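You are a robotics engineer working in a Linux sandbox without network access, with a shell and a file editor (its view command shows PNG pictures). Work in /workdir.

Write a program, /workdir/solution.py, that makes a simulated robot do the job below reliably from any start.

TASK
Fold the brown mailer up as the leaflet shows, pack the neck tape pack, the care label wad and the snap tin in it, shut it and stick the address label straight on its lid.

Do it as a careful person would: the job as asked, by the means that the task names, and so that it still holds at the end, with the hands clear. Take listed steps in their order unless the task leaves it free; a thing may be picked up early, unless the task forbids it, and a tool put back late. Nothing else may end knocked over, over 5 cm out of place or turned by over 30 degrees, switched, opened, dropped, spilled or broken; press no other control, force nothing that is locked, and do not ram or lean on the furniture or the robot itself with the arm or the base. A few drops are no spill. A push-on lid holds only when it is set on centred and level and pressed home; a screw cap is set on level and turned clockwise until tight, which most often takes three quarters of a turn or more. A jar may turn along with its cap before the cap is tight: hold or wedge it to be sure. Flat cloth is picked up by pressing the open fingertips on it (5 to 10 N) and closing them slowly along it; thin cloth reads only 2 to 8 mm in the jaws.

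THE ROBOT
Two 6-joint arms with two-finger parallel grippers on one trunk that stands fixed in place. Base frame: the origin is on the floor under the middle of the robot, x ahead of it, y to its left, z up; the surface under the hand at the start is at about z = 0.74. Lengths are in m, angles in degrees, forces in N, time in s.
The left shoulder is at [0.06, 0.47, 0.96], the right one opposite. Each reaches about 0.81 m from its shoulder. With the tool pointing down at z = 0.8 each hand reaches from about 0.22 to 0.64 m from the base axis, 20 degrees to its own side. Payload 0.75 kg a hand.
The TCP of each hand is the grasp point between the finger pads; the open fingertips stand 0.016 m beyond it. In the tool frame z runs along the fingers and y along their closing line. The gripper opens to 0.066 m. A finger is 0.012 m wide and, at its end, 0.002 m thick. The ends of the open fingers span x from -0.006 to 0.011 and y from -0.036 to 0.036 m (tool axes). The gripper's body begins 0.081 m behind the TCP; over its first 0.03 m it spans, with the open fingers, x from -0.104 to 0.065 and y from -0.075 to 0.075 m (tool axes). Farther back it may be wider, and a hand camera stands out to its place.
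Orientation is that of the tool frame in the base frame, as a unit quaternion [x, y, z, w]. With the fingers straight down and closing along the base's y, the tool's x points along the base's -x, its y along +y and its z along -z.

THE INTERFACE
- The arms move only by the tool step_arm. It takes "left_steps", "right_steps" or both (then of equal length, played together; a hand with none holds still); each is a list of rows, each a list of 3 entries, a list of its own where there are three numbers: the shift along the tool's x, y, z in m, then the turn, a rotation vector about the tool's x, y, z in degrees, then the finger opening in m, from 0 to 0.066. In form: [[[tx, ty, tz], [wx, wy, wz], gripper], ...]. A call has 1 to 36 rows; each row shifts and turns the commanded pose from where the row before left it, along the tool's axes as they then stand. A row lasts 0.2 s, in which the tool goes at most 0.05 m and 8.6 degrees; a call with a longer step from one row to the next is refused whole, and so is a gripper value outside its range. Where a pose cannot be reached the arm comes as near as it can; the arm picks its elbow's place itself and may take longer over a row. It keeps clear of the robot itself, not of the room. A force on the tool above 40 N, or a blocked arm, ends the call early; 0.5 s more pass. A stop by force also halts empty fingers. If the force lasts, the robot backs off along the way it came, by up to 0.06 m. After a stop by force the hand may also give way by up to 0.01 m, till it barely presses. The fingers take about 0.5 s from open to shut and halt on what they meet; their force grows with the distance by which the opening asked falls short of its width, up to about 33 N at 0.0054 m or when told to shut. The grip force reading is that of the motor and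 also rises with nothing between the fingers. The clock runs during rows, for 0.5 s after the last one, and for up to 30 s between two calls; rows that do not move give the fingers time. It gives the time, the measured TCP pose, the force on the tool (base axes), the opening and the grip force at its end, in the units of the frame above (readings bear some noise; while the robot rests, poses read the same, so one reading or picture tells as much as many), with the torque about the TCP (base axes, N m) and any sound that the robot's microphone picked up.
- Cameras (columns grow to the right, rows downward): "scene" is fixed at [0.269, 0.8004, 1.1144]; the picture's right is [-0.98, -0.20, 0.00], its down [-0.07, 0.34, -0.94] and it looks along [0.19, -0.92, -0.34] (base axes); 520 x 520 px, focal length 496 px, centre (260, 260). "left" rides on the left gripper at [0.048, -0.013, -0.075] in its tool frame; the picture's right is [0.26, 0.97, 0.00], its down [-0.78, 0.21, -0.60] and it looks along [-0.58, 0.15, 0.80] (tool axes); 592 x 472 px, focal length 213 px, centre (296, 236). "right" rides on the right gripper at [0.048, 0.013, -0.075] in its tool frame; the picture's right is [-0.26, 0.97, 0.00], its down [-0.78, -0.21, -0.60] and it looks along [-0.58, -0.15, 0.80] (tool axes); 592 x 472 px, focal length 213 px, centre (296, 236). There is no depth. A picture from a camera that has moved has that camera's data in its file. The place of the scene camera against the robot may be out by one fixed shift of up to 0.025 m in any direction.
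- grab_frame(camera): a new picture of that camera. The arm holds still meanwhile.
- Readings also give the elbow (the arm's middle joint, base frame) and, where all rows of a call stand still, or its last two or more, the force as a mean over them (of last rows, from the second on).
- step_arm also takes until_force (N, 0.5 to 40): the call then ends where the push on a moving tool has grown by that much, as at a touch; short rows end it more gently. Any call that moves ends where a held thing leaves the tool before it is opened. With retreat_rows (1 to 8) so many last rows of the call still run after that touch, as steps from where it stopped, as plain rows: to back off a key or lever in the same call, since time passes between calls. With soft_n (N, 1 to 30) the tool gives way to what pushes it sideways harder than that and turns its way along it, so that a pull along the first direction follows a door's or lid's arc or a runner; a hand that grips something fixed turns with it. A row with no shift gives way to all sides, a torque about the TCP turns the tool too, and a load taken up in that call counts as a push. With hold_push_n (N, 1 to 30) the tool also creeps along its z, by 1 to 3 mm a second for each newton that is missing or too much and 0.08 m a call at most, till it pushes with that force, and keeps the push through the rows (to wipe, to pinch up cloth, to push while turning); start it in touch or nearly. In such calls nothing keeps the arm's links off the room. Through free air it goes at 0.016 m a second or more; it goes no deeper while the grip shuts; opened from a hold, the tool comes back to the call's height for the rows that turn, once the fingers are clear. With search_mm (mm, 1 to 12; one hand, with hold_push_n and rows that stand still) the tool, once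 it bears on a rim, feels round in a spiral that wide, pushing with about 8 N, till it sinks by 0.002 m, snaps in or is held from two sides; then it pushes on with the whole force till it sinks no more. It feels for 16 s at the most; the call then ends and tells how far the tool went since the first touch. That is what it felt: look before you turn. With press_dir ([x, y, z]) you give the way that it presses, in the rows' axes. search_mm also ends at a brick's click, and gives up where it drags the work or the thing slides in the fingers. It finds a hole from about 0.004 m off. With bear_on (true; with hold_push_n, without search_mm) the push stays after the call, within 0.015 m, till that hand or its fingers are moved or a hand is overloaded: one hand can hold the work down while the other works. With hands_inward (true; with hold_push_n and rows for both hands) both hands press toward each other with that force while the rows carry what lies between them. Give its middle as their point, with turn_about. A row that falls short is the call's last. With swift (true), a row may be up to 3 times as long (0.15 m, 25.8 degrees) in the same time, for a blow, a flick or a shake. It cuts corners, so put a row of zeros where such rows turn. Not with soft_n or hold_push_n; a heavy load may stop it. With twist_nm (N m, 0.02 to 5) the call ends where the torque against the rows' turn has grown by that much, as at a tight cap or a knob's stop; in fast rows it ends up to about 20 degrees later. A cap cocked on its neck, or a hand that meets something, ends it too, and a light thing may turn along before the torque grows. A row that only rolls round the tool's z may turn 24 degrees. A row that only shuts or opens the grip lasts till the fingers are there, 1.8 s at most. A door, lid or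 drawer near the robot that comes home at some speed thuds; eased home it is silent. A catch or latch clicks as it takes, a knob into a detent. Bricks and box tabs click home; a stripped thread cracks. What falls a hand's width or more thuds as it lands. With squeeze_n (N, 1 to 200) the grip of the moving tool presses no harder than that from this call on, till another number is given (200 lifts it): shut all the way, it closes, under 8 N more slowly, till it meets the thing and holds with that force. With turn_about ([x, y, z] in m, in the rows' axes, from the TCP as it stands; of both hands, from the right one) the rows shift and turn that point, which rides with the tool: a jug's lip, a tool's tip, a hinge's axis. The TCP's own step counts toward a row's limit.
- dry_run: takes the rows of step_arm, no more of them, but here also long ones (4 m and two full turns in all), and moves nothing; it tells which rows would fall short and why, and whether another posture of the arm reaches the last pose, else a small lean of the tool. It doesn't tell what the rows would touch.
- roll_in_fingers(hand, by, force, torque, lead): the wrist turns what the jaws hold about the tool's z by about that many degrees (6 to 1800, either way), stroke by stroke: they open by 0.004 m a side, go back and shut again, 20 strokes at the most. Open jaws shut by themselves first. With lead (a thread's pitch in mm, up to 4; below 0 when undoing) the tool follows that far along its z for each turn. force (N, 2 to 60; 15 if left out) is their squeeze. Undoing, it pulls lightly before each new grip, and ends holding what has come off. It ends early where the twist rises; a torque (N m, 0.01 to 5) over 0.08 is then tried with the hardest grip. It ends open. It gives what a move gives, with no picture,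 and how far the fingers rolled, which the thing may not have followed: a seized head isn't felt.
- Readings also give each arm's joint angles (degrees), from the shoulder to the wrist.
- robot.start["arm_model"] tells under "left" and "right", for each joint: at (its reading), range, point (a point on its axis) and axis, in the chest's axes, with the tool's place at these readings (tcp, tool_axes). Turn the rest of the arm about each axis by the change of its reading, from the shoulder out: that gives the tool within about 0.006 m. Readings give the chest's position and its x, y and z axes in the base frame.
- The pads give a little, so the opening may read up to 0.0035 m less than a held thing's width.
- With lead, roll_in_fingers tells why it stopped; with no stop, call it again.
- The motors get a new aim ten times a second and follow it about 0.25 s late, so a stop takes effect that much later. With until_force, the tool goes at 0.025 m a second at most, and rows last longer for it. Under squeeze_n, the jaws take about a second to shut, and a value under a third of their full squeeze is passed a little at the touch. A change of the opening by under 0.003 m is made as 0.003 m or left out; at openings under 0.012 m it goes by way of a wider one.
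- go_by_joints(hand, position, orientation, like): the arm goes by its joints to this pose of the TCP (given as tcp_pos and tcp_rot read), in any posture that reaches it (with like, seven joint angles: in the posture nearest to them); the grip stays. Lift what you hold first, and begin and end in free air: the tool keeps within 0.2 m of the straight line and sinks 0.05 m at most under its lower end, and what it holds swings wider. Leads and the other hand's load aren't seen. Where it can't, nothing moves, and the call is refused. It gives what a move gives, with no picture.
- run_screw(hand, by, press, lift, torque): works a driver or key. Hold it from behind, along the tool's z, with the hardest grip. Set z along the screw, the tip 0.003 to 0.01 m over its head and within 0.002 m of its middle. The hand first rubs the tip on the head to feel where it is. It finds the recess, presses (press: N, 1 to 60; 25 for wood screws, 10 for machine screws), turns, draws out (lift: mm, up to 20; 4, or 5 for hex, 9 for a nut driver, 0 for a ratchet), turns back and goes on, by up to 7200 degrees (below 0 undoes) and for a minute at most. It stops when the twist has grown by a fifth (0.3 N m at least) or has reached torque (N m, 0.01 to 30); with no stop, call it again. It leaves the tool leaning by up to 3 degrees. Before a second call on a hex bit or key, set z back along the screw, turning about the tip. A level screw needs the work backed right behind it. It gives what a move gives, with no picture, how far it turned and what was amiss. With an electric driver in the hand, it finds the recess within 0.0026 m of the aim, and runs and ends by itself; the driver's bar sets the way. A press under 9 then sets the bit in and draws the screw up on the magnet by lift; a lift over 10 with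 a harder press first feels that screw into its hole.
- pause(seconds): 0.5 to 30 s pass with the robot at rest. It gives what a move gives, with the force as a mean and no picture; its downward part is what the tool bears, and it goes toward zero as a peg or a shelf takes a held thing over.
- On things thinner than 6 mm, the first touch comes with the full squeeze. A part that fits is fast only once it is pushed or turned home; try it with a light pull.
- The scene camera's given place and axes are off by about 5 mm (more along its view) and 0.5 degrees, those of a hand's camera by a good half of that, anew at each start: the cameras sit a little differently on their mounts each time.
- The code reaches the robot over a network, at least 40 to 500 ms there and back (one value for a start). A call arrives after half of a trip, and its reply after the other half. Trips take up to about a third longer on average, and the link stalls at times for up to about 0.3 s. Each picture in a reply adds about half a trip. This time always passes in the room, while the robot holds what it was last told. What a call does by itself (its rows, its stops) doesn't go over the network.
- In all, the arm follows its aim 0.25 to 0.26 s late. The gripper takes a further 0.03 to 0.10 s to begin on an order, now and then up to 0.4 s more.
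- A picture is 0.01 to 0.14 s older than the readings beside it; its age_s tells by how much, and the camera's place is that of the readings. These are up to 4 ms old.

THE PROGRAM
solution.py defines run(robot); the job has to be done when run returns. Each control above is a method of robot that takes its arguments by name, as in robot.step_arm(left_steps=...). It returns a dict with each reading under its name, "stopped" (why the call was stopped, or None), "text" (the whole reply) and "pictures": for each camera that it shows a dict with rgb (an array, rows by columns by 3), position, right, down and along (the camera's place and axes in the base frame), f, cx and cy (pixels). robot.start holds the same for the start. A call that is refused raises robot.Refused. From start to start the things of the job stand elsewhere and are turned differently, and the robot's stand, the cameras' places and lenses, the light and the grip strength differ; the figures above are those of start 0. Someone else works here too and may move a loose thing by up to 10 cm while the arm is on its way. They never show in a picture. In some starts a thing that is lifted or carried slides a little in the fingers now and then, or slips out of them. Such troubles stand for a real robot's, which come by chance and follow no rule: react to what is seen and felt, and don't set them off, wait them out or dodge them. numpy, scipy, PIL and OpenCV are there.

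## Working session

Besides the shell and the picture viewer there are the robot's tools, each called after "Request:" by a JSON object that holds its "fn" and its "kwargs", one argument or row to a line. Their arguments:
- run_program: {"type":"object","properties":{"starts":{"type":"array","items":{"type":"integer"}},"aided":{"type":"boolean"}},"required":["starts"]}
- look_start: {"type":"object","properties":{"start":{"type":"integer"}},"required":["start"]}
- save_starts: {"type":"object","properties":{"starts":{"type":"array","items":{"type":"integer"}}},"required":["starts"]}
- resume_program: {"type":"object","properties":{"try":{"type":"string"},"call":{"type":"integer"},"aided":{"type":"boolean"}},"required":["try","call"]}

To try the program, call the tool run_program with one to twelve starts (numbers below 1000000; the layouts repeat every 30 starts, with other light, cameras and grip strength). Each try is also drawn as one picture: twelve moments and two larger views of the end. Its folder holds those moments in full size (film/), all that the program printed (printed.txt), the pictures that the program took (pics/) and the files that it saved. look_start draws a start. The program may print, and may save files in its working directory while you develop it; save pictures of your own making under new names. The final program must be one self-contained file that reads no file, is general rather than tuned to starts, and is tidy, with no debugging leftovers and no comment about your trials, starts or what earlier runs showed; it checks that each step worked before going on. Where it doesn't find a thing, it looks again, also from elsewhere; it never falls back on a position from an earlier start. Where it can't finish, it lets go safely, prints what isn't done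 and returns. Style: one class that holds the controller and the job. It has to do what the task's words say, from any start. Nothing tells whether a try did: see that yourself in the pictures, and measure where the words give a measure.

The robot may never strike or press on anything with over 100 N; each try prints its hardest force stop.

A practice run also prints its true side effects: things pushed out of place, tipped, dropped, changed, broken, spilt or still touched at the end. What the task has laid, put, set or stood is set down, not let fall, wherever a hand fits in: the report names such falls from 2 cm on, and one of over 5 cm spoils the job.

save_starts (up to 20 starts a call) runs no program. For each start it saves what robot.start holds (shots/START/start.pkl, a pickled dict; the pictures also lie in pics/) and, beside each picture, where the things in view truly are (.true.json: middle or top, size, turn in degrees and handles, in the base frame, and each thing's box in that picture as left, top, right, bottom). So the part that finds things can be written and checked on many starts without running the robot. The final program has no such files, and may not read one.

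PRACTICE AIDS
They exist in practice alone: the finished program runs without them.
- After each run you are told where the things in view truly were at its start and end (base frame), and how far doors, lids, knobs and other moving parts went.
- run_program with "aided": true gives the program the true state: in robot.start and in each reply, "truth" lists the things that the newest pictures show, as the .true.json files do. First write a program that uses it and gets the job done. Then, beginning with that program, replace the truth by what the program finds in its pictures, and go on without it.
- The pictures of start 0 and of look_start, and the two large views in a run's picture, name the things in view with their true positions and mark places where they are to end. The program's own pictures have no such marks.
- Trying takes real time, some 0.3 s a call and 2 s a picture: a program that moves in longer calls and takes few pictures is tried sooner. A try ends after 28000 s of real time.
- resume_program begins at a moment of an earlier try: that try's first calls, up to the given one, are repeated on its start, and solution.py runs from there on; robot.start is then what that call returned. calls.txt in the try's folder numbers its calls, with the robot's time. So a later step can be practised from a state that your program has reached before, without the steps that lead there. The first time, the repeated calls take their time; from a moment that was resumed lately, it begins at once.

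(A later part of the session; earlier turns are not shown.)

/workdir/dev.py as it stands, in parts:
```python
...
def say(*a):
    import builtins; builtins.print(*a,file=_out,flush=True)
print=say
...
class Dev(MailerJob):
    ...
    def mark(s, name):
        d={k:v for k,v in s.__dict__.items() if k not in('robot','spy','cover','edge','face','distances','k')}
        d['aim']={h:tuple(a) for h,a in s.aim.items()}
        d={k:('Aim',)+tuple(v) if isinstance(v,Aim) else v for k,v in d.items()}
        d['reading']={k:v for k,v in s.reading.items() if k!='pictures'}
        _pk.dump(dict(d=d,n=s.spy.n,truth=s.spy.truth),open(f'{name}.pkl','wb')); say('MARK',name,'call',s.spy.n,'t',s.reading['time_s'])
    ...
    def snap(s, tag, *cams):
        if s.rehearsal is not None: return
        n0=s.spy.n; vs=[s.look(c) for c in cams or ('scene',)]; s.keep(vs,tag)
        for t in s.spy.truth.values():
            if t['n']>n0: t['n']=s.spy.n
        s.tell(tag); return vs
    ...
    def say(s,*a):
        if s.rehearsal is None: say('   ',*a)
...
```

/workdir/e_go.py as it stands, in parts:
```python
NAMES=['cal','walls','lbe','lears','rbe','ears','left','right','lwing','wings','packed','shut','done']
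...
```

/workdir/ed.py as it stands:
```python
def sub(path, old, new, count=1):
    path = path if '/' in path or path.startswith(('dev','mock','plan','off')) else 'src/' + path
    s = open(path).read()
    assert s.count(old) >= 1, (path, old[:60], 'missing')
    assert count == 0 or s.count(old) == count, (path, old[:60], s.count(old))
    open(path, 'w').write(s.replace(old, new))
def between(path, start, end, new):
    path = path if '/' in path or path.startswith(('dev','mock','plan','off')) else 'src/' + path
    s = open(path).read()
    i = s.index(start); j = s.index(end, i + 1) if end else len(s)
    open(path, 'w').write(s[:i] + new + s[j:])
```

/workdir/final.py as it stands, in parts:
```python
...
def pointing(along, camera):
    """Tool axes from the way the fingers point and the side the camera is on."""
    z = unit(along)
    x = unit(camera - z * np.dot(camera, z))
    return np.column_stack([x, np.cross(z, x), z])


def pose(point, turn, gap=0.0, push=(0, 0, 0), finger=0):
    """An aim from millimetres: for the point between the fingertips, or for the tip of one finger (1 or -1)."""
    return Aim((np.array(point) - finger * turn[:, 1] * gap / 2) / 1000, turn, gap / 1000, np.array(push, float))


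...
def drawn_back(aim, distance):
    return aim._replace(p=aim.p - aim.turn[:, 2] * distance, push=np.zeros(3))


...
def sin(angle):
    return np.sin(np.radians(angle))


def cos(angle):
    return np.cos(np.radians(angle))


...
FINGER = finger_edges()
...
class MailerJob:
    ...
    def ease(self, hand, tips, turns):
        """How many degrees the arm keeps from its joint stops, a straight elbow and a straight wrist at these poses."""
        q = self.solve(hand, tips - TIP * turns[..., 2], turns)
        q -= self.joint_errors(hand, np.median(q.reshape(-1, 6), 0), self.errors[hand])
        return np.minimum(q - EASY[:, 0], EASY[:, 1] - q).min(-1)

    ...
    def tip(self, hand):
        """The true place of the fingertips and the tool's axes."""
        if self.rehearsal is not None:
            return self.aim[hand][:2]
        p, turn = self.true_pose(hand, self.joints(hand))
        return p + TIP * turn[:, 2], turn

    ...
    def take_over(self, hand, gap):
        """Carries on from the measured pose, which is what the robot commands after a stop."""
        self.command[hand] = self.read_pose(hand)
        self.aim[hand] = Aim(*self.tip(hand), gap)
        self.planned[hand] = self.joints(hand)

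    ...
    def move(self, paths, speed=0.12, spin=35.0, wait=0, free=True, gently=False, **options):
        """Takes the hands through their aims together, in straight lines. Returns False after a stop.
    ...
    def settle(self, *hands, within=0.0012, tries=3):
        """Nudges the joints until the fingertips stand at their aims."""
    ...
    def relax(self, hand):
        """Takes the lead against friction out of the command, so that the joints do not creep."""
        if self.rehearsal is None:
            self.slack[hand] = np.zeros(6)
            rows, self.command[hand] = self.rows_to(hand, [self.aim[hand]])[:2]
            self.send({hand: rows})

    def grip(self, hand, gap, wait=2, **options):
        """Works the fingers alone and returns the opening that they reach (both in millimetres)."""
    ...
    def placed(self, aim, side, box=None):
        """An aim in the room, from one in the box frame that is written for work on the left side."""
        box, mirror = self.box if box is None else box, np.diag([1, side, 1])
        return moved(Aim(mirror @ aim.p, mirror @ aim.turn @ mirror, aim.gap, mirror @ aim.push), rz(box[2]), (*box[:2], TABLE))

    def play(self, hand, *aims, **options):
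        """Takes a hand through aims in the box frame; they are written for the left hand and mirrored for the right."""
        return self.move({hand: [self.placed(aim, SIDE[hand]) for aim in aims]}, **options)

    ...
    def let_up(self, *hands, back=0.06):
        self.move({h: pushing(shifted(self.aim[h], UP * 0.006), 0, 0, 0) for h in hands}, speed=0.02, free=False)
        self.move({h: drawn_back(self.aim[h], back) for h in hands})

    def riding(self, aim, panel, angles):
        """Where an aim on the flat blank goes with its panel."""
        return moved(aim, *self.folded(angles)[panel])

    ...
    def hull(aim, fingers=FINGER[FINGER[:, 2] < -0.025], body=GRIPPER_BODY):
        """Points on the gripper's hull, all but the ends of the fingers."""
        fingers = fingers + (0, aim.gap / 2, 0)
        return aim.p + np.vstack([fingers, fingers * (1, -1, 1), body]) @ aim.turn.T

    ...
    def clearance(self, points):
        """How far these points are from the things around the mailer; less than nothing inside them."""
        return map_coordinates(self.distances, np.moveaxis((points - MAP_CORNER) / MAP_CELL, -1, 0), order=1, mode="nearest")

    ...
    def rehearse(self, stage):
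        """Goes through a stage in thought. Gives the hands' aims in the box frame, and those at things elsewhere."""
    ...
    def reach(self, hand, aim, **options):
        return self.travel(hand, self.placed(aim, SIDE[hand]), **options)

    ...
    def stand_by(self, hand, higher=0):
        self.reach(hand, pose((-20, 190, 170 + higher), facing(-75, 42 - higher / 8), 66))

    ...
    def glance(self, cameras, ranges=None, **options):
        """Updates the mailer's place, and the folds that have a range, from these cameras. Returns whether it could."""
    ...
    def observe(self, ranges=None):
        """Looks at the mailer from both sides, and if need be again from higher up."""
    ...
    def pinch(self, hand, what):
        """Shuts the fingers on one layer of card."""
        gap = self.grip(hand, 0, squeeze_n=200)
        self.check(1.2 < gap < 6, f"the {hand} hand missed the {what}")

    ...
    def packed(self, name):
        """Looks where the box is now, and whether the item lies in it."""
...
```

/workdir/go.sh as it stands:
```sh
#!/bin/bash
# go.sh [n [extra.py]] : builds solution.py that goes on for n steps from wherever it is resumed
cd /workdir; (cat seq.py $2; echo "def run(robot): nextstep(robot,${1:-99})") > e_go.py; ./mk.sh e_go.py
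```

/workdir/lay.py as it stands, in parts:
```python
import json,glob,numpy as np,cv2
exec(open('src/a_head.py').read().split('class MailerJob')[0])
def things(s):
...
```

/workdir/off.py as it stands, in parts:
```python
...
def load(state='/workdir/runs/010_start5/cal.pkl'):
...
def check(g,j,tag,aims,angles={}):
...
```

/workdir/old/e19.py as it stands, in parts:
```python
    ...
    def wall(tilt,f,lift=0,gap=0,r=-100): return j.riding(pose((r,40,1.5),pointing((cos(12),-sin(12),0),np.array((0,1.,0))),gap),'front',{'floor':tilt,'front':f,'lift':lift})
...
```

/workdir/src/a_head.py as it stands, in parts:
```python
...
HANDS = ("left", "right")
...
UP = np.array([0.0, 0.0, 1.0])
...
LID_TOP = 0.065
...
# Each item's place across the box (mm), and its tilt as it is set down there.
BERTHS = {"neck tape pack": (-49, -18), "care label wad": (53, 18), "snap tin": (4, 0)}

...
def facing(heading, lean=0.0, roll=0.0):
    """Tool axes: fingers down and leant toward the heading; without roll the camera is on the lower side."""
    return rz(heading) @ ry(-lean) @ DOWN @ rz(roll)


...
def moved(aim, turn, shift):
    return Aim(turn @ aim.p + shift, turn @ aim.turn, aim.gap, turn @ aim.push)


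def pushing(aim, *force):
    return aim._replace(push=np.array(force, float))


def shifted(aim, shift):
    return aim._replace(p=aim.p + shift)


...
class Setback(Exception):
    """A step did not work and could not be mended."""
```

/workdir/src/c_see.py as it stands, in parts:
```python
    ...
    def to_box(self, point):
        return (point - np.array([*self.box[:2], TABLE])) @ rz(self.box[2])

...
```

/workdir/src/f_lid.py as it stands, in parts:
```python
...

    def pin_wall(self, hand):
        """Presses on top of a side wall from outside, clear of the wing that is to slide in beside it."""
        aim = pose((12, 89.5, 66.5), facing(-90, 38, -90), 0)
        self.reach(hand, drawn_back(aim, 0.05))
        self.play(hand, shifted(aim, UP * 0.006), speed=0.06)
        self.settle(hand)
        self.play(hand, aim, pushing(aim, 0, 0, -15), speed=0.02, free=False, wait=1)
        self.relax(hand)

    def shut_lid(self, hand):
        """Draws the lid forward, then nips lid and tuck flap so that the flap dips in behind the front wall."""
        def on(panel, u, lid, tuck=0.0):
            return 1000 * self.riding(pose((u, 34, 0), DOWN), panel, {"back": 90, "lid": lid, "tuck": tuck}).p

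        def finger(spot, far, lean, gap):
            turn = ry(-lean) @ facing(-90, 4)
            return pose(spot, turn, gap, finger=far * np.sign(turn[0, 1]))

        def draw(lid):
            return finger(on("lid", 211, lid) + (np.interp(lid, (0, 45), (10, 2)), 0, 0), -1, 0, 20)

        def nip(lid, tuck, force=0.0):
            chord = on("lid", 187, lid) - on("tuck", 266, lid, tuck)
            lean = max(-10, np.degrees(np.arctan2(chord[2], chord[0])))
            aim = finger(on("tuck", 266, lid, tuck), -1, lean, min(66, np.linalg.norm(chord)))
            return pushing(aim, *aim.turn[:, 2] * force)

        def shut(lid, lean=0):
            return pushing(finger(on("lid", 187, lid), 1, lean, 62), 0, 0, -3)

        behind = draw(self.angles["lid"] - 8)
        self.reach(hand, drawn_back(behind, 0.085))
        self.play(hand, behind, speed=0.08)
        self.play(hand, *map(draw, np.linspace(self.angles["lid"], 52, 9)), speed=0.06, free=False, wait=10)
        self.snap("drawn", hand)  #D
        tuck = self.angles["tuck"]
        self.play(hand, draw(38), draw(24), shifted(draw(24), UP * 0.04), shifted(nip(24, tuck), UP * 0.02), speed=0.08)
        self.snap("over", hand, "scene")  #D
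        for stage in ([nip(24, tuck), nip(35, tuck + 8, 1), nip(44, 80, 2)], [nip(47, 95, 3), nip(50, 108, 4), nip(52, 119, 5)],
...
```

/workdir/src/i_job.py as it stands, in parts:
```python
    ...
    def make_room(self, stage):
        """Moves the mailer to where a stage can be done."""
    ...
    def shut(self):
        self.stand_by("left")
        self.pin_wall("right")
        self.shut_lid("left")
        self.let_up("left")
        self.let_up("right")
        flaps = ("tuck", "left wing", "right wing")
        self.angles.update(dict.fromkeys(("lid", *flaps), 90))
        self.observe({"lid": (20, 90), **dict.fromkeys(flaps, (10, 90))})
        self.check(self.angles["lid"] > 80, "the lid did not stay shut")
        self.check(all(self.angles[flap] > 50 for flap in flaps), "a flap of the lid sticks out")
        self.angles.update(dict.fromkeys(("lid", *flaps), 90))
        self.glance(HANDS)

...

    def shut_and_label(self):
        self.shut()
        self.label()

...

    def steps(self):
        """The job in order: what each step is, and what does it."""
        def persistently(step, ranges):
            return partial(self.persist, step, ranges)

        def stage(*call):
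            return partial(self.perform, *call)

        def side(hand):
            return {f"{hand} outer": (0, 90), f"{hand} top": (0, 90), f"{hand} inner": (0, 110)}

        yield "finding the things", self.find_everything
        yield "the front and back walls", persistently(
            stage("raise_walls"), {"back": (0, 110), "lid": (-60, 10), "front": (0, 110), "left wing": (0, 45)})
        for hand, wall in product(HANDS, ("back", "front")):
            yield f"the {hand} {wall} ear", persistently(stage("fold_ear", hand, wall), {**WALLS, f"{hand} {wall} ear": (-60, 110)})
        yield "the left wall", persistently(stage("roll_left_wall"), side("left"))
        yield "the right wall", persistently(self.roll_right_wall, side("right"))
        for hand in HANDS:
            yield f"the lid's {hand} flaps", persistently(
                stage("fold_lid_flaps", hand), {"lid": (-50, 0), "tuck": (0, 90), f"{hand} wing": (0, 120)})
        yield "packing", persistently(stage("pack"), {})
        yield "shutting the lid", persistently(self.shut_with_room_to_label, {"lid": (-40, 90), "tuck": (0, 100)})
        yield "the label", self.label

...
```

```bash
cd /workdir; sed -n '/MARK left/,/MARK lwing/p' runs/112_start69/out.txt | cut -c1-230; grep -h "MARK packed" -B2 runs/112_*/out.txt runs/108_*/out.txt runs/106_*/out.txt | grep -o "lo=.*lw" | tr -d '?' | sort | uniq -c; sed -n '/def roll_left_wall/,$p' src/e_fold.py
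```

```text
MARK left call 330 t 788.5
    STAGE 'begin_right_wall') [306.  -19.7  -4. ] ('right ease', 9)
    wall left 8.4
[337] see box [0.308, -0.023, 0.741] -4 t0 F=88 B=89 L=-29? lfe=90 lbe=90 rfe=86? rbe=87? lo=90 lt=90 li=90 lw=13? | l[-29.2  89.1  39.8] F[ 2 -4 10] r[  -2.6 -214.    49.8] F[-5 -4  2]
      fit 0.66 [310.3 -19.   -4.4] {}
[343] see box [0.309, -0.019, 0.741] -4 t0 F=88 B=89? L=-29? lfe=90 lbe=90 rfe=86 rbe=87? lo=90 lt=91 li=90 ro=1 lw=13? | l[-24.5  88.9  39.7] F[ 1 -2 13] r[  -4.1 -191.5   75.1] F[ 5  6 -4]
      fit 0.67 [308.5 -14.9  -2.7] {'right inner': 0.9}
[345] see box [0.309, -0.019, 0.741] -4 t0 F=88 B=89 L=-29? lfe=90 lbe=90 rfe=86? rbe=87? lo=90 lt=91 li=90 ro=1 lw=13? | l[-28.8  88.8  39.7] F[ 1 -1 14] r[   0.5 -210.4   50.3] F[1 2 4]
      fit 0.67 [311.3 -15.4  -3.6] {}
[352] see box [0.31, -0.018, 0.741] -3 t0 F=88 B=89? L=-29? lfe=90 lbe=90 rfe=86 rbe=87? lo=90 lt=91 li=90 ro=2 rt=4 ri=1 lw=13? | l[-30.3  91.1  39.7] F[ 0  2 14] r[  -3.2 -187.3   75. ] F[ 4  5 -3]
      fit 0.75 [313.4 -16.3  -3.4] {'right inner': 13.2}
    pinch side flap 2.9
[356] raised l[-31.7  88.8  39.2] F[ 0  0 12] r[ -1.8 -99.1 110.9] F[-5 -9  0]
[361] see box [0.309, -0.021, 0.741] -3 t0 F=88 B=89 L=-29? lfe=90 lbe=90 rfe=86? rbe=87? lo=90 lt=91 li=89 ro=50? rt=7 ri=10 lw=13 | l[-26.2  87.1  39.2] F[-1  1 12] r[  -2.1 -226.3  132.1] F[0 1 2]
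      fit 0.73 [309.1 -14.   -2.6] {'right outer': 38.9, 'right inner': 15.0}
[365] creased l[-26.1  86.7  39.4] F[ 0  0 11] r[ -4.  -91.8  49.8] F[ 0  3 10]
[366] started l[-26.2  87.1  39.1] F[ 0  0 12] r[ -3.2 -77.1  34.2] F[ -6 -11   6]
  STOP 369 step_arm stopped in row 2 (right hand): the held thing left the tool; the commanded pose is now the measured one
    closed 0.0082
[376] closed l[-19.5 191.3 167.4] F[ 4 -3 -2] r[ -4.4 -96.2  22.9] F[ 4  7 -4]
  text 378 heard: click, click
    stroked 0.0094
[378] stroked l[-19.5 191.7 167.5] F[ 4 -2 -2] r[ -5.4 -99.9   7.1] F[0 0 5]
[380] loose l[-19.4 191.7 167.9] F[ 4 -2 -2] r[ -6.1 -92.4  21.2] F[-3 -8  1]
[385] see box [0.31, -0.022, 0.741] -4 t0 F=89? B=89? L=-29? lfe=90 lbe=90? rfe=90 rbe=90? lo=90 lt=90 li=89 ro=90 rt=81 ri=99 lw=13 | l[-23.4 197.6 168.9] F[ 2 -3 -3] r[ -20.6 -188.7  173.4] F[ 6  4 -1]
      fit 1.01 [311.2 -19.7  -3.1] {'lid': -27.5}
[390] home l[-23.9 197.6 169.6] F[ 2 -2 -2] r[ -9.7 -93.6  66.4] F[-1 -6 17]
[396] see box [0.31, -0.02, 0.741] -4 t0 F=89? B=89? L=-29? lfe=90 lbe=90 rfe=90 rbe=90? lo=90 lt=90 li=89 ro=90 rt=81 ri=99? lw=13 | l[-21.2 186.8 171. ] F[-5  3  1] r[ -20.2 -196.1  171.1] F[ 6  4 -1]
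      fit 0.96 [311.  -17.   -3.8] {}
MARK right call 396 t 926.5
    STAGE 'fold_lid_flaps', 'left') [311.  -17.   -3.8] ('right room', 12)
    wall right 8.4
[405] see box [0.309, -0.02, 0.742] -4 t0 F=89 B=89 L=-29 lfe=90? lbe=90? rfe=90 rbe=90 lo=90? lt=90? li=89? ro=90 rt=81 ri=100 lw=13 | l[-19.8 193.1 171.2] F[-2  1  0] r[-24.5 -86.7  40.7] F[ 3  4 14]
      fit 0.71 [309.9 -20.8  -4.4] {'lid': -28.3, 'left wing': 14.5}
    pinch tuck 1.9
[409] tuck l[ 70.4  56.7 166. ] F[-1  0  5] r[-25.2 -87.1  40.6] F[ 2  1 12]
[414] see box [0.308, -0.021, 0.742] -4 t0 F=89 B=89 L=-29 T=62? lfe=90? lbe=90? rfe=90 rbe=90 lo=90? lt=90? li=89? ro=90 rt=81 ri=100 lw=13 | l[-19.3 188.4 171.3] F[ 7 -3 -2] r[-24.6 -87.3  40.5] F[ 2  1 12]
      fit 0.84 [309.4 -20.7  -4.6] {'lid': -30.1, 'tuck': 64.0, 'left wing': 15.2}
    pinch wing 1.9
[418] left wing l[ 57.1  70.5 142.3] F[-6 10  1] r[-24.4 -87.9  40.4] F[ 1 -1 13]
[423] pushed l[ 84.5  67.9 127.2] F[-6  6  4] r[-25.1 -88.1  40.2] F[ 0 -1 13]
    crimp 0.0166 0.016590344664205618
[425] crimped l[ 88.5  46.5 125.1] F[-4  3  4] r[-25.1 -88.   40.6] F[ 1  0 12]
[434] see box [0.309, -0.022, 0.741] -4 t0 F=90? B=90? L=-31? T=62? lfe=90 lbe=90 rfe=90 rbe=90? lo=90 lt=90 li=89 ro=90 rt=81 ri=98? lw=96 | l[-19.8 190.8 169.1] F[ 5 -3 -2] r[ -20.9 -191.3  170.5] F[6 4 0]
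      fit 0.94 [310.3 -21.3  -4.2] {'lid': -28.9, 'tuck': 61.5, 'left wing': 93.9}
MARK lwing call 434 t 1029.6
      1 lo=90 lt=82 li=98 ro=90 rt=88 ri=92 lw
      1 lo=90 lt=87 li=92 ro=90 rt=89 ri=90 lw
      1 lo=90 lt=88 li=91 ro=90 rt=84 ri=95 lw
      1 lo=90 lt=88 li=91 ro=90 rt=86 ri=93 lw
      1 lo=90 lt=88 li=91 ro=90 rt=87 ri=92 lw
      1 lo=90 lt=88 li=91 ro=90 rt=88 ri=91 lw
      5 lo=90 lt=88 li=91 ro=90 rt=89 ri=91 lw
      1 lo=90 lt=88 li=91 ro=90 rt=90 ri=90 lw
      1 lo=90 lt=88 li=92 ro=90 rt=88 ri=92 lw
      1 lo=90 lt=88 li=92 ro=90 rt=89 ri=91 lw
      1 lo=90 lt=88 li=92 ro=90 rt=91 ri=88 lw
      1 lo=90 lt=89 li=90 ro=90 rt=81 ri=98 lw
      1 lo=90 lt=89 li=90 ro=90 rt=86 ri=94 lw
      2 lo=90 lt=89 li=90 ro=90 rt=88 ri=91 lw
      1 lo=90 lt=89 li=90 ro=90 rt=89 ri=90 lw
      2 lo=90 lt=89 li=90 ro=90 rt=89 ri=91 lw
      2 lo=90 lt=89 li=90 ro=90 rt=90 ri=90 lw
      1 lo=90 lt=89 li=91 ro=90 rt=88 ri=91 lw
      1 lo=90 lt=89 li=91 ro=90 rt=90 ri=89 lw
      1 lo=90 lt=90 li=89 ro=90 rt=87 ri=92 lw
      1 lo=90 lt=90 li=89 ro=90 rt=88 ri=92 lw
      1 lo=90 lt=90 li=89 ro=90 rt=89 ri=90 lw
      1 lo=90 lt=90 li=89 ro=90 rt=90 ri=89 lw
      2 lo=90 lt=90 li=90 ro=90 rt=89 ri=90 lw
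      1 lo=90 lt=90 li=90 ro=90 rt=91 ri=88 lw
    def roll_left_wall(self):
        self.stand_by("right")
        if self.angles["left outer"] < 25:
            self.seat_back_wall("left")
        self.stand_by("left")
        self.press_on("right", pose((5, 35, 3), facing(-30, 15, -90)))
        self.begin_roll("left")
        self.let_up("right", back=0.09)
        self.finish_roll("left")

    def begin_right_wall(self):
        self.stand_by("right")
        self.hold_wall("left")
        self.begin_roll("right")

    def finish_right_wall(self):
        self.leave_wall("left")
        self.finish_roll("right")

    def finish_roll(self, hand):
        self.stand_by(OTHER[hand])
        self.lock_side(hand)
        self.observe({"lid": (-50, 0)})
        self.press_home(hand)
        self.check(self.clicks, f"the tabs of the {hand} wall did not click home")
        self.clicks = 0
        self.angles.update({f"{hand} top": 90, f"{hand} inner": 90})
        self.observe()
```

```bash
cd /workdir; sed -n 120,255p src/b1_arm.py; sed -n 1,51p src/e_fold.py; cat e70.py
```

```text
            self.clicks += self.reading["text"].count("click")

    def take_over(self, hand, gap):
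        """Carries on from the measured pose, which is what the robot commands after a stop."""
        self.command[hand] = self.read_pose(hand)
        self.aim[hand] = Aim(*self.tip(hand), gap)
        self.planned[hand] = self.joints(hand)

    def pin_command(self, hand, p, turn, like):
        """Goes by the joints to a commanded pose in free air. After a stop, this is the only way to know it again."""
        self.reading = self.robot.go_by_joints(hand=hand, position=p.tolist(), like=np.insert(like, 2, 0).tolist(),
                                               orientation=Rotation.from_matrix(turn).as_quat().tolist())
        self.take_over(hand, self.aim[hand].gap)
        if not self.reading["stopped"]:
            self.command[hand] = (p, turn)
            self.adrift = self.adrift - {hand}

    def jump(self, hand, tip, turn, near=None):
        q = self.joints_for(hand, tip, turn, near)
        self.check(q is not None, f"the {hand} hand cannot reach {np.round(tip, 3)}")
        self.pin_command(hand, *self.chain(hand, q)[2:], q)

    def lead(self, hand, q, slack):
        """How far the command has to lead each joint against its friction and sag."""
        torque = self.load(hand, q)
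        friction = np.array([0.19, 0.5 + 0.08 * abs(torque[1]), 0.45, 0.18, 0.27, 0.17])
        sag = np.array([0, 0.2, 0.17, 0, 0.1, 0]) + np.array([0, 0.17, 0, 0.8, 0.55, 0]) * torque
        share = (slack + 1) / 2
        return slack * friction - sag + (1 - share) * self.trim[hand][0] + share * self.trim[hand][1]

    def give(self, hand, q, aim):
        """How far the command has to lie beyond each joint for the fingertips to push as the aim asks."""
        axes, points = self.chain(hand, q)[:2]
        return np.cross(axes, aim.p - points) @ np.asarray(aim.push) / STIFFNESS

    def rows_to(self, hand, aims, gently=False):
        """Rows of step_arm that take the hand through these aims, one row each. Gently, the lead changes sides slowly."""
        poses, q, slack, most = [], self.planned[hand], self.slack[hand], 0.25 if gently else 2
        wanted = q + self.give(hand, q, self.aim[hand])
        for aim in aims:
            before, q = q, self.joints_for(hand, aim.p, aim.turn, q)
            if q is None or abs(q - before).max() > 75:
                raise Setback(f"the {hand} hand cannot reach {np.round(aim.p, 3)}")
            before, wanted = wanted, q + self.give(hand, q, aim)
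            slack = np.clip(slack + np.clip((wanted - before) / 0.08, -most, most), -1, 1)
            poses.append((*self.chain(hand, wanted + self.lead(hand, q, slack))[2:], aim.gap))
        rows, (p, turn) = [], self.command[hand]
        for goal, axes, gap in poses:
            shift, spin = turn.T @ (goal - p), rotvec(turn.T @ axes)
            scale = max(1.0, np.linalg.norm(shift) / 0.049, np.linalg.norm(spin) / 8.5)
            rows.append([(shift / scale).tolist(), (spin / scale).tolist(), float(gap)])
            p, turn = p + turn @ shift / scale, turn @ rot(spin / scale)
        return rows, (p, turn), q, slack

    def move(self, paths, speed=0.12, spin=35.0, wait=0, free=True, gently=False, **options):
        """Takes the hands through their aims together, in straight lines. Returns False after a stop.

        Springy card between the fingers can look like a lost load, so the hands go on after such a stop."""
        paths = {h: [path] if isinstance(path, Aim) else list(path) for h, path in paths.items()}
        steps, last = {h: [] for h in paths}, {h: self.aim[h] for h in paths}
        for i in range(max(map(len, paths.values()))):
            goals = {h: path[min(i, len(path) - 1)] for h, path in paths.items()}
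            turns = {h: rotvec(last[h].turn.T @ goals[h].turn) for h in paths}
            count = max(max(np.linalg.norm(goals[h].p - last[h].p) / speed, np.linalg.norm(turns[h]) / spin,
                            np.linalg.norm(np.subtract(goals[h].push, last[h].push)) / (5 if gently else 25)) for h in paths)
            count = max(1, int(np.ceil(count / ROW_TIME - 1e-6)))
            for h, goal in goals.items():
                a, gap = last[h], last[h].gap if goal.gap is None else goal.gap
                steps[h] += [Aim(a.p + (goal.p - a.p) * t, a.turn @ rot(turns[h] * t), gap,
                                 np.add(a.push, np.subtract(goal.push, a.push) * t))
                             for t in np.arange(1, count + 1) / count]
                last[h] = steps[h][-1]
        if self.rehearsal is not None:
            self.rehearsal += [(h, aim) for h in paths for aim in steps[h][::-3]]
            self.aim.update(last)
            return True
        for h in paths:
            steps[h] += [last[h]] * wait
            self.rows_to(h, steps[h])
        first = 0
        while first < max(map(len, steps.values())):
            plans = {h: self.rows_to(h, steps[h][first:first + 36], gently) for h in paths}
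            self.send({h: plan[0] for h, plan in plans.items()}, **options)
            for h, (rows, self.command[h], self.planned[h], self.slack[h]) in plans.items():
                self.aim[h] = steps[h][first + len(rows) - 1]
            if not self.reading["stopped"]:
                first += 36
                continue
            self.after_stop(paths)
            row = re.search(r"row (\d+).*left the tool", self.reading["stopped"])
            if not row:
                return False
            first = min(first + int(row[1]), max(map(len, steps.values())) - 1)
        if free:
            for h in paths:
                self.learn_friction(h, 0.4)
        return True

    def after_stop(self, hands):
        for h in hands:
            self.take_over(h, self.aim[h].gap)
        self.adrift = self.adrift | set(hands)

    def learn_friction(self, hand, gain):
        miss = self.planned[hand] - self.joints(hand)
        for row, way in enumerate((-1, 1)):
            driven = self.slack[hand] * way > 0.99
            self.trim[hand][row] = np.clip(self.trim[hand][row] + gain * miss * driven, -1.0, 1.0)

    def settle(self, *hands, within=0.0012, tries=3):
        """Nudges the joints until the fingertips stand at their aims."""
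        for _ in range(tries):
            off = [h for h in hands if np.linalg.norm(self.tip(h)[0] - self.aim[h].p) > within]
            if not off:
                return
            for h in off:
                self.learn_friction(h, 0.5)
                self.planned[h] = self.joints(h)
            self.move({h: self.aim[h] for h in off}, wait=1)

    def relax(self, hand):
        """Takes the lead against friction out of the command, so that the joints do not creep."""
        if self.rehearsal is None:
            self.slack[hand] = np.zeros(6)
            rows, self.command[hand] = self.rows_to(hand, [self.aim[hand]])[:2]
            self.send({hand: rows})

    def grip(self, hand, gap, wait=2, **options):
        """Works the fingers alone and returns the opening that they reach (both in millimetres)."""
        gap = gap / 1000
        self.aim[hand] = self.aim[hand]._replace(gap=gap)
        self.send({hand: [[[0, 0, 0], [0, 0, 0], gap]] * wait}, **options)
        if self.reading["stopped"] and self.rehearsal is None:
            self.after_stop([hand])
        return 1000 * self.reading[f"{hand}_finger_gap"]


    # ---------------------------------------------------------------- small skills

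    def stand_by(self, hand, higher=0):
        self.reach(hand, pose((-20, 190, 170 + higher), facing(-75, 42 - higher / 8), 66))

    def retire(self, hand):
        self.travel(hand, self.rest_aim(hand))

    def glance(self, cameras, ranges=None, **options):
        """Updates the mailer's place, and the folds that have a range, from these cameras. Returns whether it could."""
        if self.rehearsal is not None:
            return True
        views, box, angles = [self.look(camera) for camera in cameras], self.box, dict(self.angles)
        for seek in (False, True)[:len(cameras)]:
            if seek:
                self.seek_mailer(views)
            self.scan_folds(views, ranges or {})
            share = self.fit_mailer(views, list(ranges or {}), **options)
            self.seen(views, ranges, share)  #D
            if share > 0.45:
                return True
            self.box, self.angles = box, dict(angles)
        return False

    def observe(self, ranges=None):
        """Looks at the mailer from both sides, and if need be again from higher up."""
        for higher in (0, 60):
            for hand in HANDS:
                self.stand_by(hand, higher)
            if self.glance(HANDS, ranges):
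                return
        raise Setback("the mailer is not as it should be")

    def wait(self, seconds):
        if self.rehearsal is None:
            self.reading = self.robot.pause(seconds=seconds)

    def check(self, done, trouble):
        if not done and self.rehearsal is None:
            raise Setback(trouble)

    def pinch(self, hand, what):
        """Shuts the fingers on one layer of card."""
        gap = self.grip(hand, 0, squeeze_n=200)
        self.say("pinch", what, gap)  #D
        self.check(1.2 < gap < 6, f"the {hand} hand missed the {what}")

    def hold_floor(self, hand, u=-20, v=25, gap=50):
        return self.press_on(hand, pose((u, v, 3), facing(-90, 22), gap))

def cold(robot,state,box,angles,ranges,first,last):
    j=Dev(robot,state); j.reading=robot.start; j.way_back={}
    for h in HANDS: j.take_over(h,robot.start[f'{h}_finger_gap'])
    j.adrift=set(HANDS); j.box=np.array(box,float); j.angles.update(angles); j.observe(ranges)
    for n,(_,f) in list(zip(NAMES,j.steps()))[NAMES.index(first):NAMES.index(last)+1]:
        f(); j.mark(n)
def nextstep(robot,n):
    cold(robot,'/workdir/runs/106_start9/cal.pkl',(0.3217,0.0705,1.4),{'back':61,'front':49,'left wing':16},{"back": (0, 110), "lid": (-60, 10), "front": (0, 110), "left wing": (0, 45)},'walls','lbe')
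```

```bash
cd /workdir; cp -r src src_bak_112; cat > t_re.py <<'P'
import numpy as np
from off import load
g,j=load('/workdir/runs/112_start69/packed.pkl'); globals().update({k:g[k] for k in ('pose','pointing','sin','cos','drawn_back','FINGER')})
for box in ((340,40,5),(350,60,5),(320,20,5),(304,36,0),(312,99,4),(390,100,10),(360,80,10),(352,41,4)):
    j.box=np.array(box)/(1000,1000,1)
    for skew in (25,15,5):
        o=[]
        for lid,fold,gap,back in ((52,45,40,0.05),(52,45,40,0),(52,65,40,0.05),(52,65,0,0),(30,55,0,0),(0,55,0,0),(-25,55,0,0),(-25,115,0,0)):
            turn=pointing((-sin(skew),-cos(skew),0),-np.array([-cos(skew),sin(skew),0]))
            a=j.placed(drawn_back(j.riding(pose((271,58,1.5),turn,gap),'tuck',{**j.angles,'lid':lid,'tuck':fold}),back),1)
            H=j.hull(a,FINGER)
            o.append(f"{j.ease('left',a.p,a.turn):.0f}/{1000*j.clearance(H).min():.0f}")
        print(box,skew,*o)
P
python3 t_re.py; grep -h "\] over\|\] drawn" runs/10[0-6]*/out.txt | grep -o "\(over\|drawn\).* L=[-0-9]*" | sed 's/box.*L=/L=/' | sort | uniq -c
```

```text
(340, 40, 5) 25 -0/-38 -1/-36 -7/-66 -8/-43 -5/27 23/95 34/153 13/80
(340, 40, 5) 15 12/-34 7/-21 13/-29 10/-20 14/28 35/99 47/144 30/114
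(340, 40, 5) 5 27/-6 25/7 26/-8 27/6 31/46 45/106 41/136 35/138
(350, 60, 5) 25 -7/-38 -8/-36 1/-56 -2/-35 -0/29 28/103 36/145 17/90
(350, 60, 5) 15 20/-28 12/-11 13/-25 16/-15 19/33 40/107 47/137 34/124
(350, 60, 5) 5 26/8 30/16 26/7 27/16 35/54 46/115 41/128 35/134
(320, 20, 5) 25 9/-40 6/-36 3/-73 1/-61 -2/10 15/81 31/148 7/61
(320, 20, 5) 15 3/-34 -0/-33 8/-48 3/-32 7/25 29/83 45/150 24/94
(320, 20, 5) 5 26/-25 18/-17 25/-20 20/-17 25/33 39/88 42/150 35/119
(304, 36, 0) 25 -10/-40 -10/-36 -2/-71 -5/-57 -2/6 26/79 36/145 16/67
(304, 36, 0) 15 17/-34 10/-32 12/-38 14/-26 17/22 38/81 48/149 33/101
(304, 36, 0) 5 25/-24 29/-20 26/-20 27/-18 34/32 44/86 42/149 35/117
(312, 99, 4) 25 -8/-45 -9/-36 -14/-76 -2/-62 1/3 28/78 40/144 21/57
(312, 99, 4) 15 11/-34 15/-33 5/-50 11/-35 20/20 31/79 46/146 37/91
(312, 99, 4) 5 18/-27 23/-23 21/-22 24/-18 25/31 36/83 45/137 38/114
(390, 100, 10) 25 -2/-38 -4/-25 0/-44 1/-25 3/31 32/123 38/141 20/108
(390, 100, 10) 15 21/-14 16/10 14/-16 20/8 23/46 41/131 47/135 36/134
(390, 100, 10) 5 26/31 32/44 26/28 27/41 35/77 46/138 40/116 35/126
(360, 80, 10) 25 3/-38 1/-36 -9/-69 -9/-43 -6/27 22/101 35/158 13/79
(360, 80, 10) 15 12/-34 6/-23 9/-34 10/-20 14/27 35/105 49/152 30/110
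(360, 80, 10) 5 23/1 25/14 24/-5 27/11 32/49 42/111 43/136 36/136
(352, 41, 4) 25 -7/-38 -8/-36 0/-49 -3/-35 -0/29 28/106 35/138 16/96
(352, 41, 4) 15 18/-21 12/-4 16/-23 15/-8 18/37 39/111 45/129 33/130
(352, 41, 4) 5 29/13 29/21 27/13 27/20 35/58 44/119 39/121 33/123
      4 drawn L=47
      2 drawn L=48
      3 drawn L=49
      1 drawn L=50
      1 over L=19
      5 over L=20
      2 over L=22
      2 over L=23
```

```bash
cd /workdir; grep -h "'lid': [789][0-9.]*, 'tuck'.*wing" runs/112_*/out.txt runs/108_*/out.txt runs/106_*/out.txt | grep -o "'lid': [0-9.]*" | sort | awk '{printf "%s ",$2}'; echo; grep -n "STOP" runs/112_*/out.txt | grep -v "left the tool" | cut -c1-200; sed -n '/^14[2-9] /p;/^15[0-6] /p' runs/112_start74/trace.txt | cut -c1-260; sed -n '/^56[6-9] /p;/^57[0-7] /p' runs/112_start76/trace.txt | cut -c1-260
```

```text
71.8 79.9 82.5 84.5 86.0 87.5 87.7 87.7 87.8 87.9 88.1 88.3 88.6 88.7 89.4 89.8 90.6 90.7 91.2 92.5 92.6 93.4 94.0 96.2 97.5 
runs/112_start74/out.txt:56:  STOP 150 step_arm stopped in row 5 (left hand): the force on the tool passed its limit at 40 N (the readings are from after the 
runs/112_start74/out.txt:58:  STOP 151 step_arm stopped in row 7 (left hand): the force on the tool passed its limit at 40 N (the readings are from after the 
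runs/112_start74/out.txt:261:  STOP 659 step_arm stopped in row 2 (right hand): the force on the tool passed its limit at 46 N (the readings are from after the
runs/112_start76/out.txt:203:  STOP 574 step_arm stopped in row 1 (left hand): the force on the tool passed its limit at 40 N (the readings are from after the 
142 t267 crease_back>crease lx5 [-5.7 60.5 93.6] F[-4  2 20] g1.8 
143 t268 crease_back>crease lx5 [-8.2 60.5 90.5] F[-6  2 23] g1.8 
144 t270 crease_back>crease lx5 [-10.4  60.5  87.9] F[-5  4 24] g1.8 
145 t272 crease_back>crease lx5 [-12.9  60.7  85.2] F[-6  1 28] g1.8 
146 t273 crease_back>crease lx5 [-15.7  60.7  82.5] F[-4 -1 28] g2.0 
147 t275 crease_back>crease lx5 [-18.8  60.9  77.9] F[-5 -4 28] g2.0 
148 t276 crease_back>crease lx5 [-21.8  60.9  71.2] F[-5 -4 28] g2.0 
149 t278 crease_back>crease lx5 [-22.7  60.9  70.5] F[-5 -2 31] g2.0 
150 t280 crease_back>crease lx5 [-23.7  60.2  71.7] F[-2  4  9] g2.0 stopped in row 5 (left hand): the force on the tool passed its limit at 40 N (the readings are from after the stop); the commanded pose is now the measured one
151 t282 crease_back>crease lx9 [-24.1  57.6  70.9] F[-3  4  8] g2.0 stopped in row 7 (left hand): the force on the tool passed its limit at 40 N (the readings are from after the stop); the commanded pose is now the measured one
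152 t284 crease_back>crease lx9 [-26.5  58.   68.1] F[-5 -8 35] g2.2 
153 t285 crease_back>crease lx3 [-22.8  58.1  70.8] F[-7  3 13] g1.8 
154 t296 crease>wait lx0 [-20.2  57.5  72.2] F[-5  1 10] g1.8 rx0 [ -15.8 -185.4  172.7] F[-1  1  0] g65.7 
155 t299 raise_walls>crease_back lx11 [ 82.   59.4 115. ] F[-8  2  2] g1.8 
156 t300 crease_back>grip lx2 [ 82.5  59.3 115.4] F[-2  1  0] g39.8 
566 t1144 stow>travel lx5 [-18.4 161.6 100.3] F[ 6 -6 -4] g41.7 
567 t1146 pack_item>stow lx8 [-1.2  6.1 91.2] F[-5  9 -1] g41.7 
568 t1148 pack_item>stow lx6 [-0.4  5.9 37.9] F[ 0 -3  2] g41.7 
569 t1149 pack_item>stow lx3 [ 5.   3.6 21. ] F[-5  8  3] g41.7 
570 t1150 stow>settle lx2 [ 4.4  5.1 19.9] F[ 6 -7 -4] g41.7 
571 t1152 stow>settle lx2 [ 3.9  6.  20. ] F[ 3 -6 -5] g41.7 
572 t1152 stow>settle lx2 [ 5.   3.1 22.7] F[ 0  1 -4] g41.7 
573 t1154 pack_item>stow lx4 [ 5.8  2.8 11. ] F[-5  7  8] g41.7 
574 t1155 stow>grip lx2 [6.1 4.  8.4] F[-2  2 -2] g50.7 stopped in row 1 (left hand): the force on the tool passed its limit at 40 N (the readings are from after the stop); the commanded pose is now the measured one
575 t1156 pack_item>stow lx4 [ 3.9  0.4 42.3] F[ 6 -9 -6] g50.7 
576 t1158 pack_item>stow lx5 [ -1.9   4.8 101.1] F[ 1  1 -5] g50.7 
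577 t1159 travel>pin_command lx0 [ -3.1   3.5 102. ] F[ 2 -4  0] g50.7 
```

```bash
cd /workdir; grep -B1 "'lid': \(82.5\|84.5\|86.0\|97.5\), 'tuck'.*wing" runs/112_*/out.txt runs/108_*/out.txt runs/106_*/out.txt | cut -c1-200; cat src/h_label.py
```

```text
runs/112_start61/out.txt-[581] see box [0.315, 0.031, 0.741] 0 t0 F=89? B=91? L=91? T=88? lfe=90 lbe=90? rfe=90 rbe=90? lo=90 lt=90 li=90 ro=90 rt=90 ri=89 lw=90 rw=96 | l[-21.5 191.7 169.2] F[ 6 -4 -
runs/112_start61/out.txt:      fit 1.06 [303.4  34.6   0.1] {'lid': 82.5, 'tuck': 92.8, 'left wing': 90.0, 'right wing': 90.0}
--
runs/108_start46/out.txt-[635] see box [0.371, 0.061, 0.741] 9 t0 F=89 B=91 L=91 T=88 lfe=90 lbe=90? rfe=90? rbe=90? lo=90 lt=88 li=92 ro=90 rt=94 ri=85 lw=96 rw=95 | l[-19.1 192.5 170.2] F[ 6 -3 -1] 
runs/108_start46/out.txt:      fit 0.9 [368.   60.1   8.2] {'lid': 84.5, 'tuck': 91.5, 'left wing': 90.0, 'right wing': 90.0}
--
runs/106_start12/out.txt-[663] see box [0.348, 0.075, 0.741] -2 t0 F=89 B=91 L=91 T=88 lfe=90 lbe=90? rfe=90? rbe=90? lo=90 lt=87 li=92 ro=90 rt=89 ri=90 lw=93 rw=89 | l[-15.7 190.1 171.1] F[ 6 -2 -2]
runs/106_start12/out.txt:      fit 1.03 [345.6  80.4  -0.9] {'lid': 97.5, 'tuck': 79.8, 'left wing': 90.0, 'right wing': 90.0}
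--
runs/106_start14/out.txt-[628] see box [0.348, 0.056, 0.742] 4 t0 F=89 B=91 L=91 T=88 lfe=90 lbe=90? rfe=90? rbe=90? lo=90 lt=89 li=90 ro=90 rt=95 ri=85 lw=92 rw=88 | l[-16.8 193.6 168.3] F[ 6 -2 -3] 
runs/106_start14/out.txt:      fit 0.99 [348.   55.4   4.7] {'lid': 86.0, 'tuck': 89.5, 'left wing': 90.2, 'right wing': 90.5}

    # ---------------------------------------------------------------- the label

    @staticmethod
    def label_grip(along, height, gap=0.0):
        """The lower fingertip at the label's right end, in a frame under the label's middle with y along it."""
        turn = rz(90) @ ry(28) @ rz(-14) @ pointing((1, 0, 0), np.array([0, 1.0, 0]))
        return pose((-11, along, height), turn, gap, finger=-np.sign(turn[2, 1]))

    def peel_label(self):
        """Lifts the label's overhanging end on one finger, pinches it and peels the label off along its length."""
        def at(*stage):
            place = self.places["label"]
            return moved(self.label_grip(*stage), rz(place[2] + 90), (*place[:2], TABLE + FEEDER[2] / 1000))

        if self.rehearsal is not None:
            self.elsewhere += [at(-30, -13, 28), at(-10, 70)]
            return
        for _ in range(4):
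            x, y, _ = self.places["label"]
            self.travel("right", Aim(np.array([x - 0.015, y, TABLE + 0.15]), facing(10, 24), OPEN))
            gone = self.spot("right", "label")
            if gone < 0.02:
                break
            if gone == np.inf:
                self.locate("right", "label")
        under = at(-30, -13, 28)
        above = shifted(drawn_back(under, 0.04), UP * 0.04)
        if self.solve("right", under.p - TIP * under.turn[:, 2], under.turn)[3] % 360 < 155:
            self.travel("right", above)
        else:
            self.jump("right", above.p + UP * 0.03, above.turn, WRIST_BENT_BACK)
        self.move({"right": [above, drawn_back(under, 0.025)]}, speed=0.05)
        self.settle("right")
        self.move({"right": under}, speed=0.03)
        self.move({"right": [at(-28, -4, 16), at(-27, 2, 9), at(-26.5, 7, 7)]}, speed=0.02, free=False)
        self.grip("right", 0)
        self.way_back["right"] = [at(-10, 70), at(-26.5, 7)]
        self.move({"right": [at(-26, 12), at(-22, 24), at(-16, 39), at(-10, 70)]}, speed=0.03, free=False)

    def hanging_label(self):
        """How the label hangs from the right hand: its shift from the usual place and its turn, or None if it is not there."""
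        if self.rehearsal is not None:
            return np.zeros(3)
        view, middle = self.look("left"), self.tip("right")[0] + rz(self.box[2]) @ LABEL_HANGS
        self.dump([view], "hang")  #D
        layers = self.tint(view, "white"), self.hidden(view, 1.0)
        corners = (self.solid("label", np.array([0, 0, 90])) - UP * TABLE) @ rx(-LABEL_DROOP).T

        def contrasts(x, reach):
            return self.contrast(view, *layers, middle + corners @ rz(self.box[2] + x[2]).T + (*x[:2], 0), reach)

        fits = []
        for x in map(np.array, product((-0.008, 0, 0.008), (0,), (-10, 0, 10))):
            for reach in (5.0, 2.5, 1.5):
                x = self.climb(lambda x: np.nansum(np.tanh(2 * contrasts(x, reach))), x, np.array([0.001, 0.001, 1.5]) * reach)
            fits.append(((contrasts(x, 2.0) > 0.1).mean(), x))
        share, x = max(fits, key=lambda fit: fit[0])
        self.say("hanging", share, x * (1000, 1000, 1))  #D
        return x if share > 0.55 else None

    def fetch_label(self):
        """Brings the label over the lid. Returns the place that the mailer would need for it to land square in the middle."""
        for _ in range(3):
            self.peel_label()
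            for height in (70, 56):
                self.move({"right": self.placed(self.label_grip(-17, 65 + height), 1)}, speed=0.1)
                self.settle("right")
                offset = self.hanging_label()
                if offset is not None:
                    return self.box - offset
            self.way_back.clear()
            self.locate("right", "label")
        raise Setback("the label did not come off its backing")

    def lay_label(self, box):
        """Rolls the label onto the lid from its free end, and pins that end while the fingers come away."""
        def at(along, height, gap=0.0):
            return self.placed(self.label_grip(along, 65 + height, gap), 1, box)

        self.move({"right": at(-17, 50)}, speed=0.05)
        self.settle("right")
        self.way_back.clear()
        self.move({"right": [at(-17, 38), at(-21, 29), at(-25, 18), at(-27, 8)]}, speed=0.02, free=False)
        pin = pose((0, 26, 65), facing(-90, 30), 20)
        self.reach("left", drawn_back(pin, 0.04))
        self.play("left", shifted(pin, UP * 0.005), speed=0.05)
        self.play("left", pushing(pin, 0, 0, -8), speed=0.02, free=False, wait=1)
        self.move({"right": at(-27, 7, 10)}, speed=0.02, free=False, wait=3)
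        self.move({"right": at(-60, 7, 10)}, speed=0.02, free=False)
        self.move({"right": [at(-90, 50, 10), at(-100, 90, 10)]}, speed=0.08)
        self.stand_by("right")
        self.let_up("left", back=0.004)

    def press_label(self):
        """Dabs the label down all along; stroking would drag the box."""
        for along in np.linspace(38, -38, 9):
            dab = pose((0, along, 65), facing(-90, 30), 20)
            self.play("left", shifted(dab, UP * 0.008), speed=0.05, free=False)
            self.play("left", dab, pushing(dab, 0, 0, -9), speed=0.03, free=False, wait=2)
            self.play("left", shifted(dab, UP * 0.008), speed=0.03, free=False)
```

```bash
cd /workdir; grep -B1 "aim \[-41" runs/112_*/out.txt runs/108_*/out.txt runs/106_*/out.txt | grep shutting | sed 's/runs.//; s/.out.txt.*shutting l\[/ /; s/\] F.*//' | awk '{printf "%s:%s ",$1,$4}'
```

```text
112_start60:63.4 112_start61:62.1 112_start63:63.1 112_start64:64.3 112_start65:63.4 112_start67:63.2 112_start69:70.1 112_start69:70. 112_start69:69.8 112_start69:70.4 112_start70:64.3 112_start74:77.1 112_start74:85. 112_start74:84.2 112_start76:64.2 112_start77:63. 108_start32/out.txt-[614]:[0.348, 108_start33/out.txt-[623]:[0.36, 108_start34/out.txt-[639]:[0.347, 108_start36/out.txt-[651]:[0.325, 108_start39/out.txt-[609]:[0.312, 108_start40/out.txt-[593]:[0.351, 108_start41/out.txt-[637]:[0.38, 108_start45/out.txt-[599]:[0.31, 108_start46/out.txt-[627]:[0.371, 108_start47/out.txt-[665]:[0.393, 108_start47/out.txt-[711]:[0.393, 108_start47/out.txt-[754]:[0.392, 108_start47/out.txt-[797]:[0.392, 108_start48/out.txt-[589]:[0.349, 108_start49/out.txt-[582]:[0.37, 106_start0/out.txt-[605]:[0.349, 106_start1/out.txt-[629]:[0.367, 106_start12/out.txt-[655]:[0.348, 106_start13/out.txt-[651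]:[0.349, 106_start14/out.txt-[620]:[0.348, 106_start17/out.txt-[664]:[0.4, 106_start5/out.txt-[579]:[0.346, 106_start6/out.txt-[640]:[0.328, 106_start7/out.txt-[599]:[0.336, 106_start8/out.txt-[589]:[0.317, 
```

```bash
cd /workdir; python3 - <<'P'
from ed import sub,between
between('src/f_lid.py','    def pin_wall','    def shut_lid','''    def pin_wall(self, hand):
        """Presses on top of a side wall from outside, clear of the wing that is to slide in beside it."""
        for across in (88, 86.5, 85.5):
            aim = pose((12, across, 66.5), facing(-90, 38, -90), 0)
            self.reach(hand, drawn_back(aim, 0.05))
            self.play(hand, shifted(aim, UP * 0.006), speed=0.06)
            self.settle(hand)
            self.play(hand, aim, pushing(aim, 0, 0, -15), speed=0.02, free=False, wait=1)
            self.relax(hand)
            _, v, w = 1000 * self.to_box(self.tip(hand)[0])
            self.say("pinned", v, w)  #D
            if abs(v) < 91.5 and w > 63:
                return
            self.let_up(hand, back=0.03)
        raise Setback("the side wall could not be held down")

    def reopen_lid(self, hand):
        """Swings a lid that hangs forward back by its tuck flap, so that it has spring again for the nip."""
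        def hold(lid, gap=0.0):
            turn = pointing((sin(6), -cos(6), 0), np.array([1.0, 0, 0]))
            return self.riding(pose((271, 58, 1.5), turn, gap), "tuck", {**self.angles, "lid": lid})

        start = hold(self.angles["lid"], 40)
        self.reach(hand, drawn_back(start, 0.05))
        self.play(hand, start, speed=0.08)
        self.pinch(hand, "tuck")
        self.play(hand, *map(hold, np.linspace(self.angles["lid"], -40, 10)), speed=0.06, free=False, wait=15)
        self.snap("reopened", hand, "scene")  #D
        self.play(hand, *map(hold, (-30, -20, -10)), speed=0.06, free=False)
        self.grip(hand, 30)
        self.move({hand: drawn_back(self.aim[hand], 0.05)})
        self.angles["lid"] = -10
        self.stand_by(hand)
        self.glance([hand], {"lid": (-40, 30), "tuck": (30, 90)})

''')
between('src/f_lid.py','        behind = draw(self.angles["lid"] - 8)',None,'''        if self.angles["lid"] > 68:
            self.reach(hand, drawn_back(shut(self.angles["lid"]), 0.04))
        else:
            behind, tuck = draw(self.angles["lid"] - 8), self.angles["tuck"]
            self.reach(hand, drawn_back(behind, 0.085))
            self.play(hand, behind, speed=0.08)
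            self.play(hand, *map(draw, np.linspace(self.angles["lid"], 52, 9)), speed=0.06, free=False, wait=10)
            self.snap("drawn", hand)  #D
            self.play(hand, draw(38), draw(24), shifted(draw(24), UP * 0.04), shifted(nip(24, tuck), UP * 0.02), speed=0.08)
            self.snap("over", hand, "scene")  #D
            for stage in ([nip(24, tuck), nip(35, tuck + 8, 1), nip(44, 80, 2)], [nip(47, 95, 3), nip(50, 108, 4), nip(52, 119, 5)],
                          [nip(58, 119, 5), nip(65, 115, 5)], [shut(68, 15), shut(80, 8)]):
                self.play(hand, *stage, speed=0.04, free=False, wait=2)
                self.snap("shutting", hand, "scene")  #D
        self.play(hand, shut(90), pushing(shut(90), 0, 0, -10), speed=0.04, free=False, wait=2)
        self.snap("pressed", hand, "scene")  #D
        return self.to_box(self.tip(hand)[0])[2] < LID_TOP + 0.004
''')
sub('src/f_lid.py','''so that the flap dips in behind the front wall."""''','''so that the flap dips in behind the front wall.

        A lid that is nearly shut is only pressed. Returns whether it went all the way down."""''')
sub('src/i_job.py','''        self.shut_lid("left")
''','''        if 25 < self.angles["lid"] <= 68:
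            self.reopen_lid("left")
        down = self.shut_lid("left")
''')
sub('src/i_job.py','''self.check(self.angles["lid"] > 80, "the lid did not stay shut")''','''self.check(down and self.angles["lid"] > 75, "the lid did not stay shut")''')
between('src/i_job.py','    def shut_and_label','    def steps','''    def finish(self, *stages):
        """Does the first of these stages, at a place that also suits the others: things slide about in a box that is moved."""
        if self.angles["lid"] < 0:
            self.make_room(lambda double: [stage(double) for stage in stages])
        stages[0](self)

''')
sub('src/i_job.py','''persistently(stage("pack"), {})''','''persistently(partial(self.finish, *last), {})''')
sub('src/i_job.py','''persistently(self.shut_with_room_to_label, {''','''persistently(partial(self.finish, *last[1:]), {''')
sub('src/i_job.py','''        yield "packing"''','''        last = [methodcaller(name) for name in ("pack", "shut", "label")]
        yield "packing"''')
sub('src/a_head.py','''(-49, -18), "care label wad": (53, 18), "snap tin": (4, 0)''','''(-51, -18), "care label wad": (51, 18), "snap tin": (2, 0)''')
P
cat > e73.py <<'P'
def cold(robot,state,box,angles,ranges,first,last):
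    j=Dev(robot,state); j.reading=robot.start; j.way_back={}
    for h in HANDS: j.take_over(h,robot.start[f'{h}_finger_gap'])
    j.adrift=set(HANDS); j.box=np.array(box,float); j.angles.update(angles); j.observe(ranges)
    for n,(_,f) in list(zip(NAMES,j.steps()))[NAMES.index(first):NAMES.index(last)+1]:
        f(); j.mark(n)
def nextstep(robot,n):
    cold(robot,'/workdir/runs/112_start69/packed.pkl',(0.3521,0.0412,3.9),{'lid':52,'tuck':60},{"lid": (-40, 90), "tuck": (0, 100)},'shut','shut')
P
./go.sh 99 e73.py; ./final.sh; python3 - <<'P'
from off import load
g,j=load('/workdir/runs/112_start69/packed.pkl')
j.angles.update(lid=52,tuck=48)
a,e=j.rehearse(g['methodcaller']('shut')); print(len(a))
j.angles.update(lid=78,tuck=98)
a,e=j.rehearse(g['methodcaller']('shut')); print(len(a))
P
```

```text
unused: ['__init__']
undefined: set()
2015 lines, longest 135 >130: 6
54
16
```

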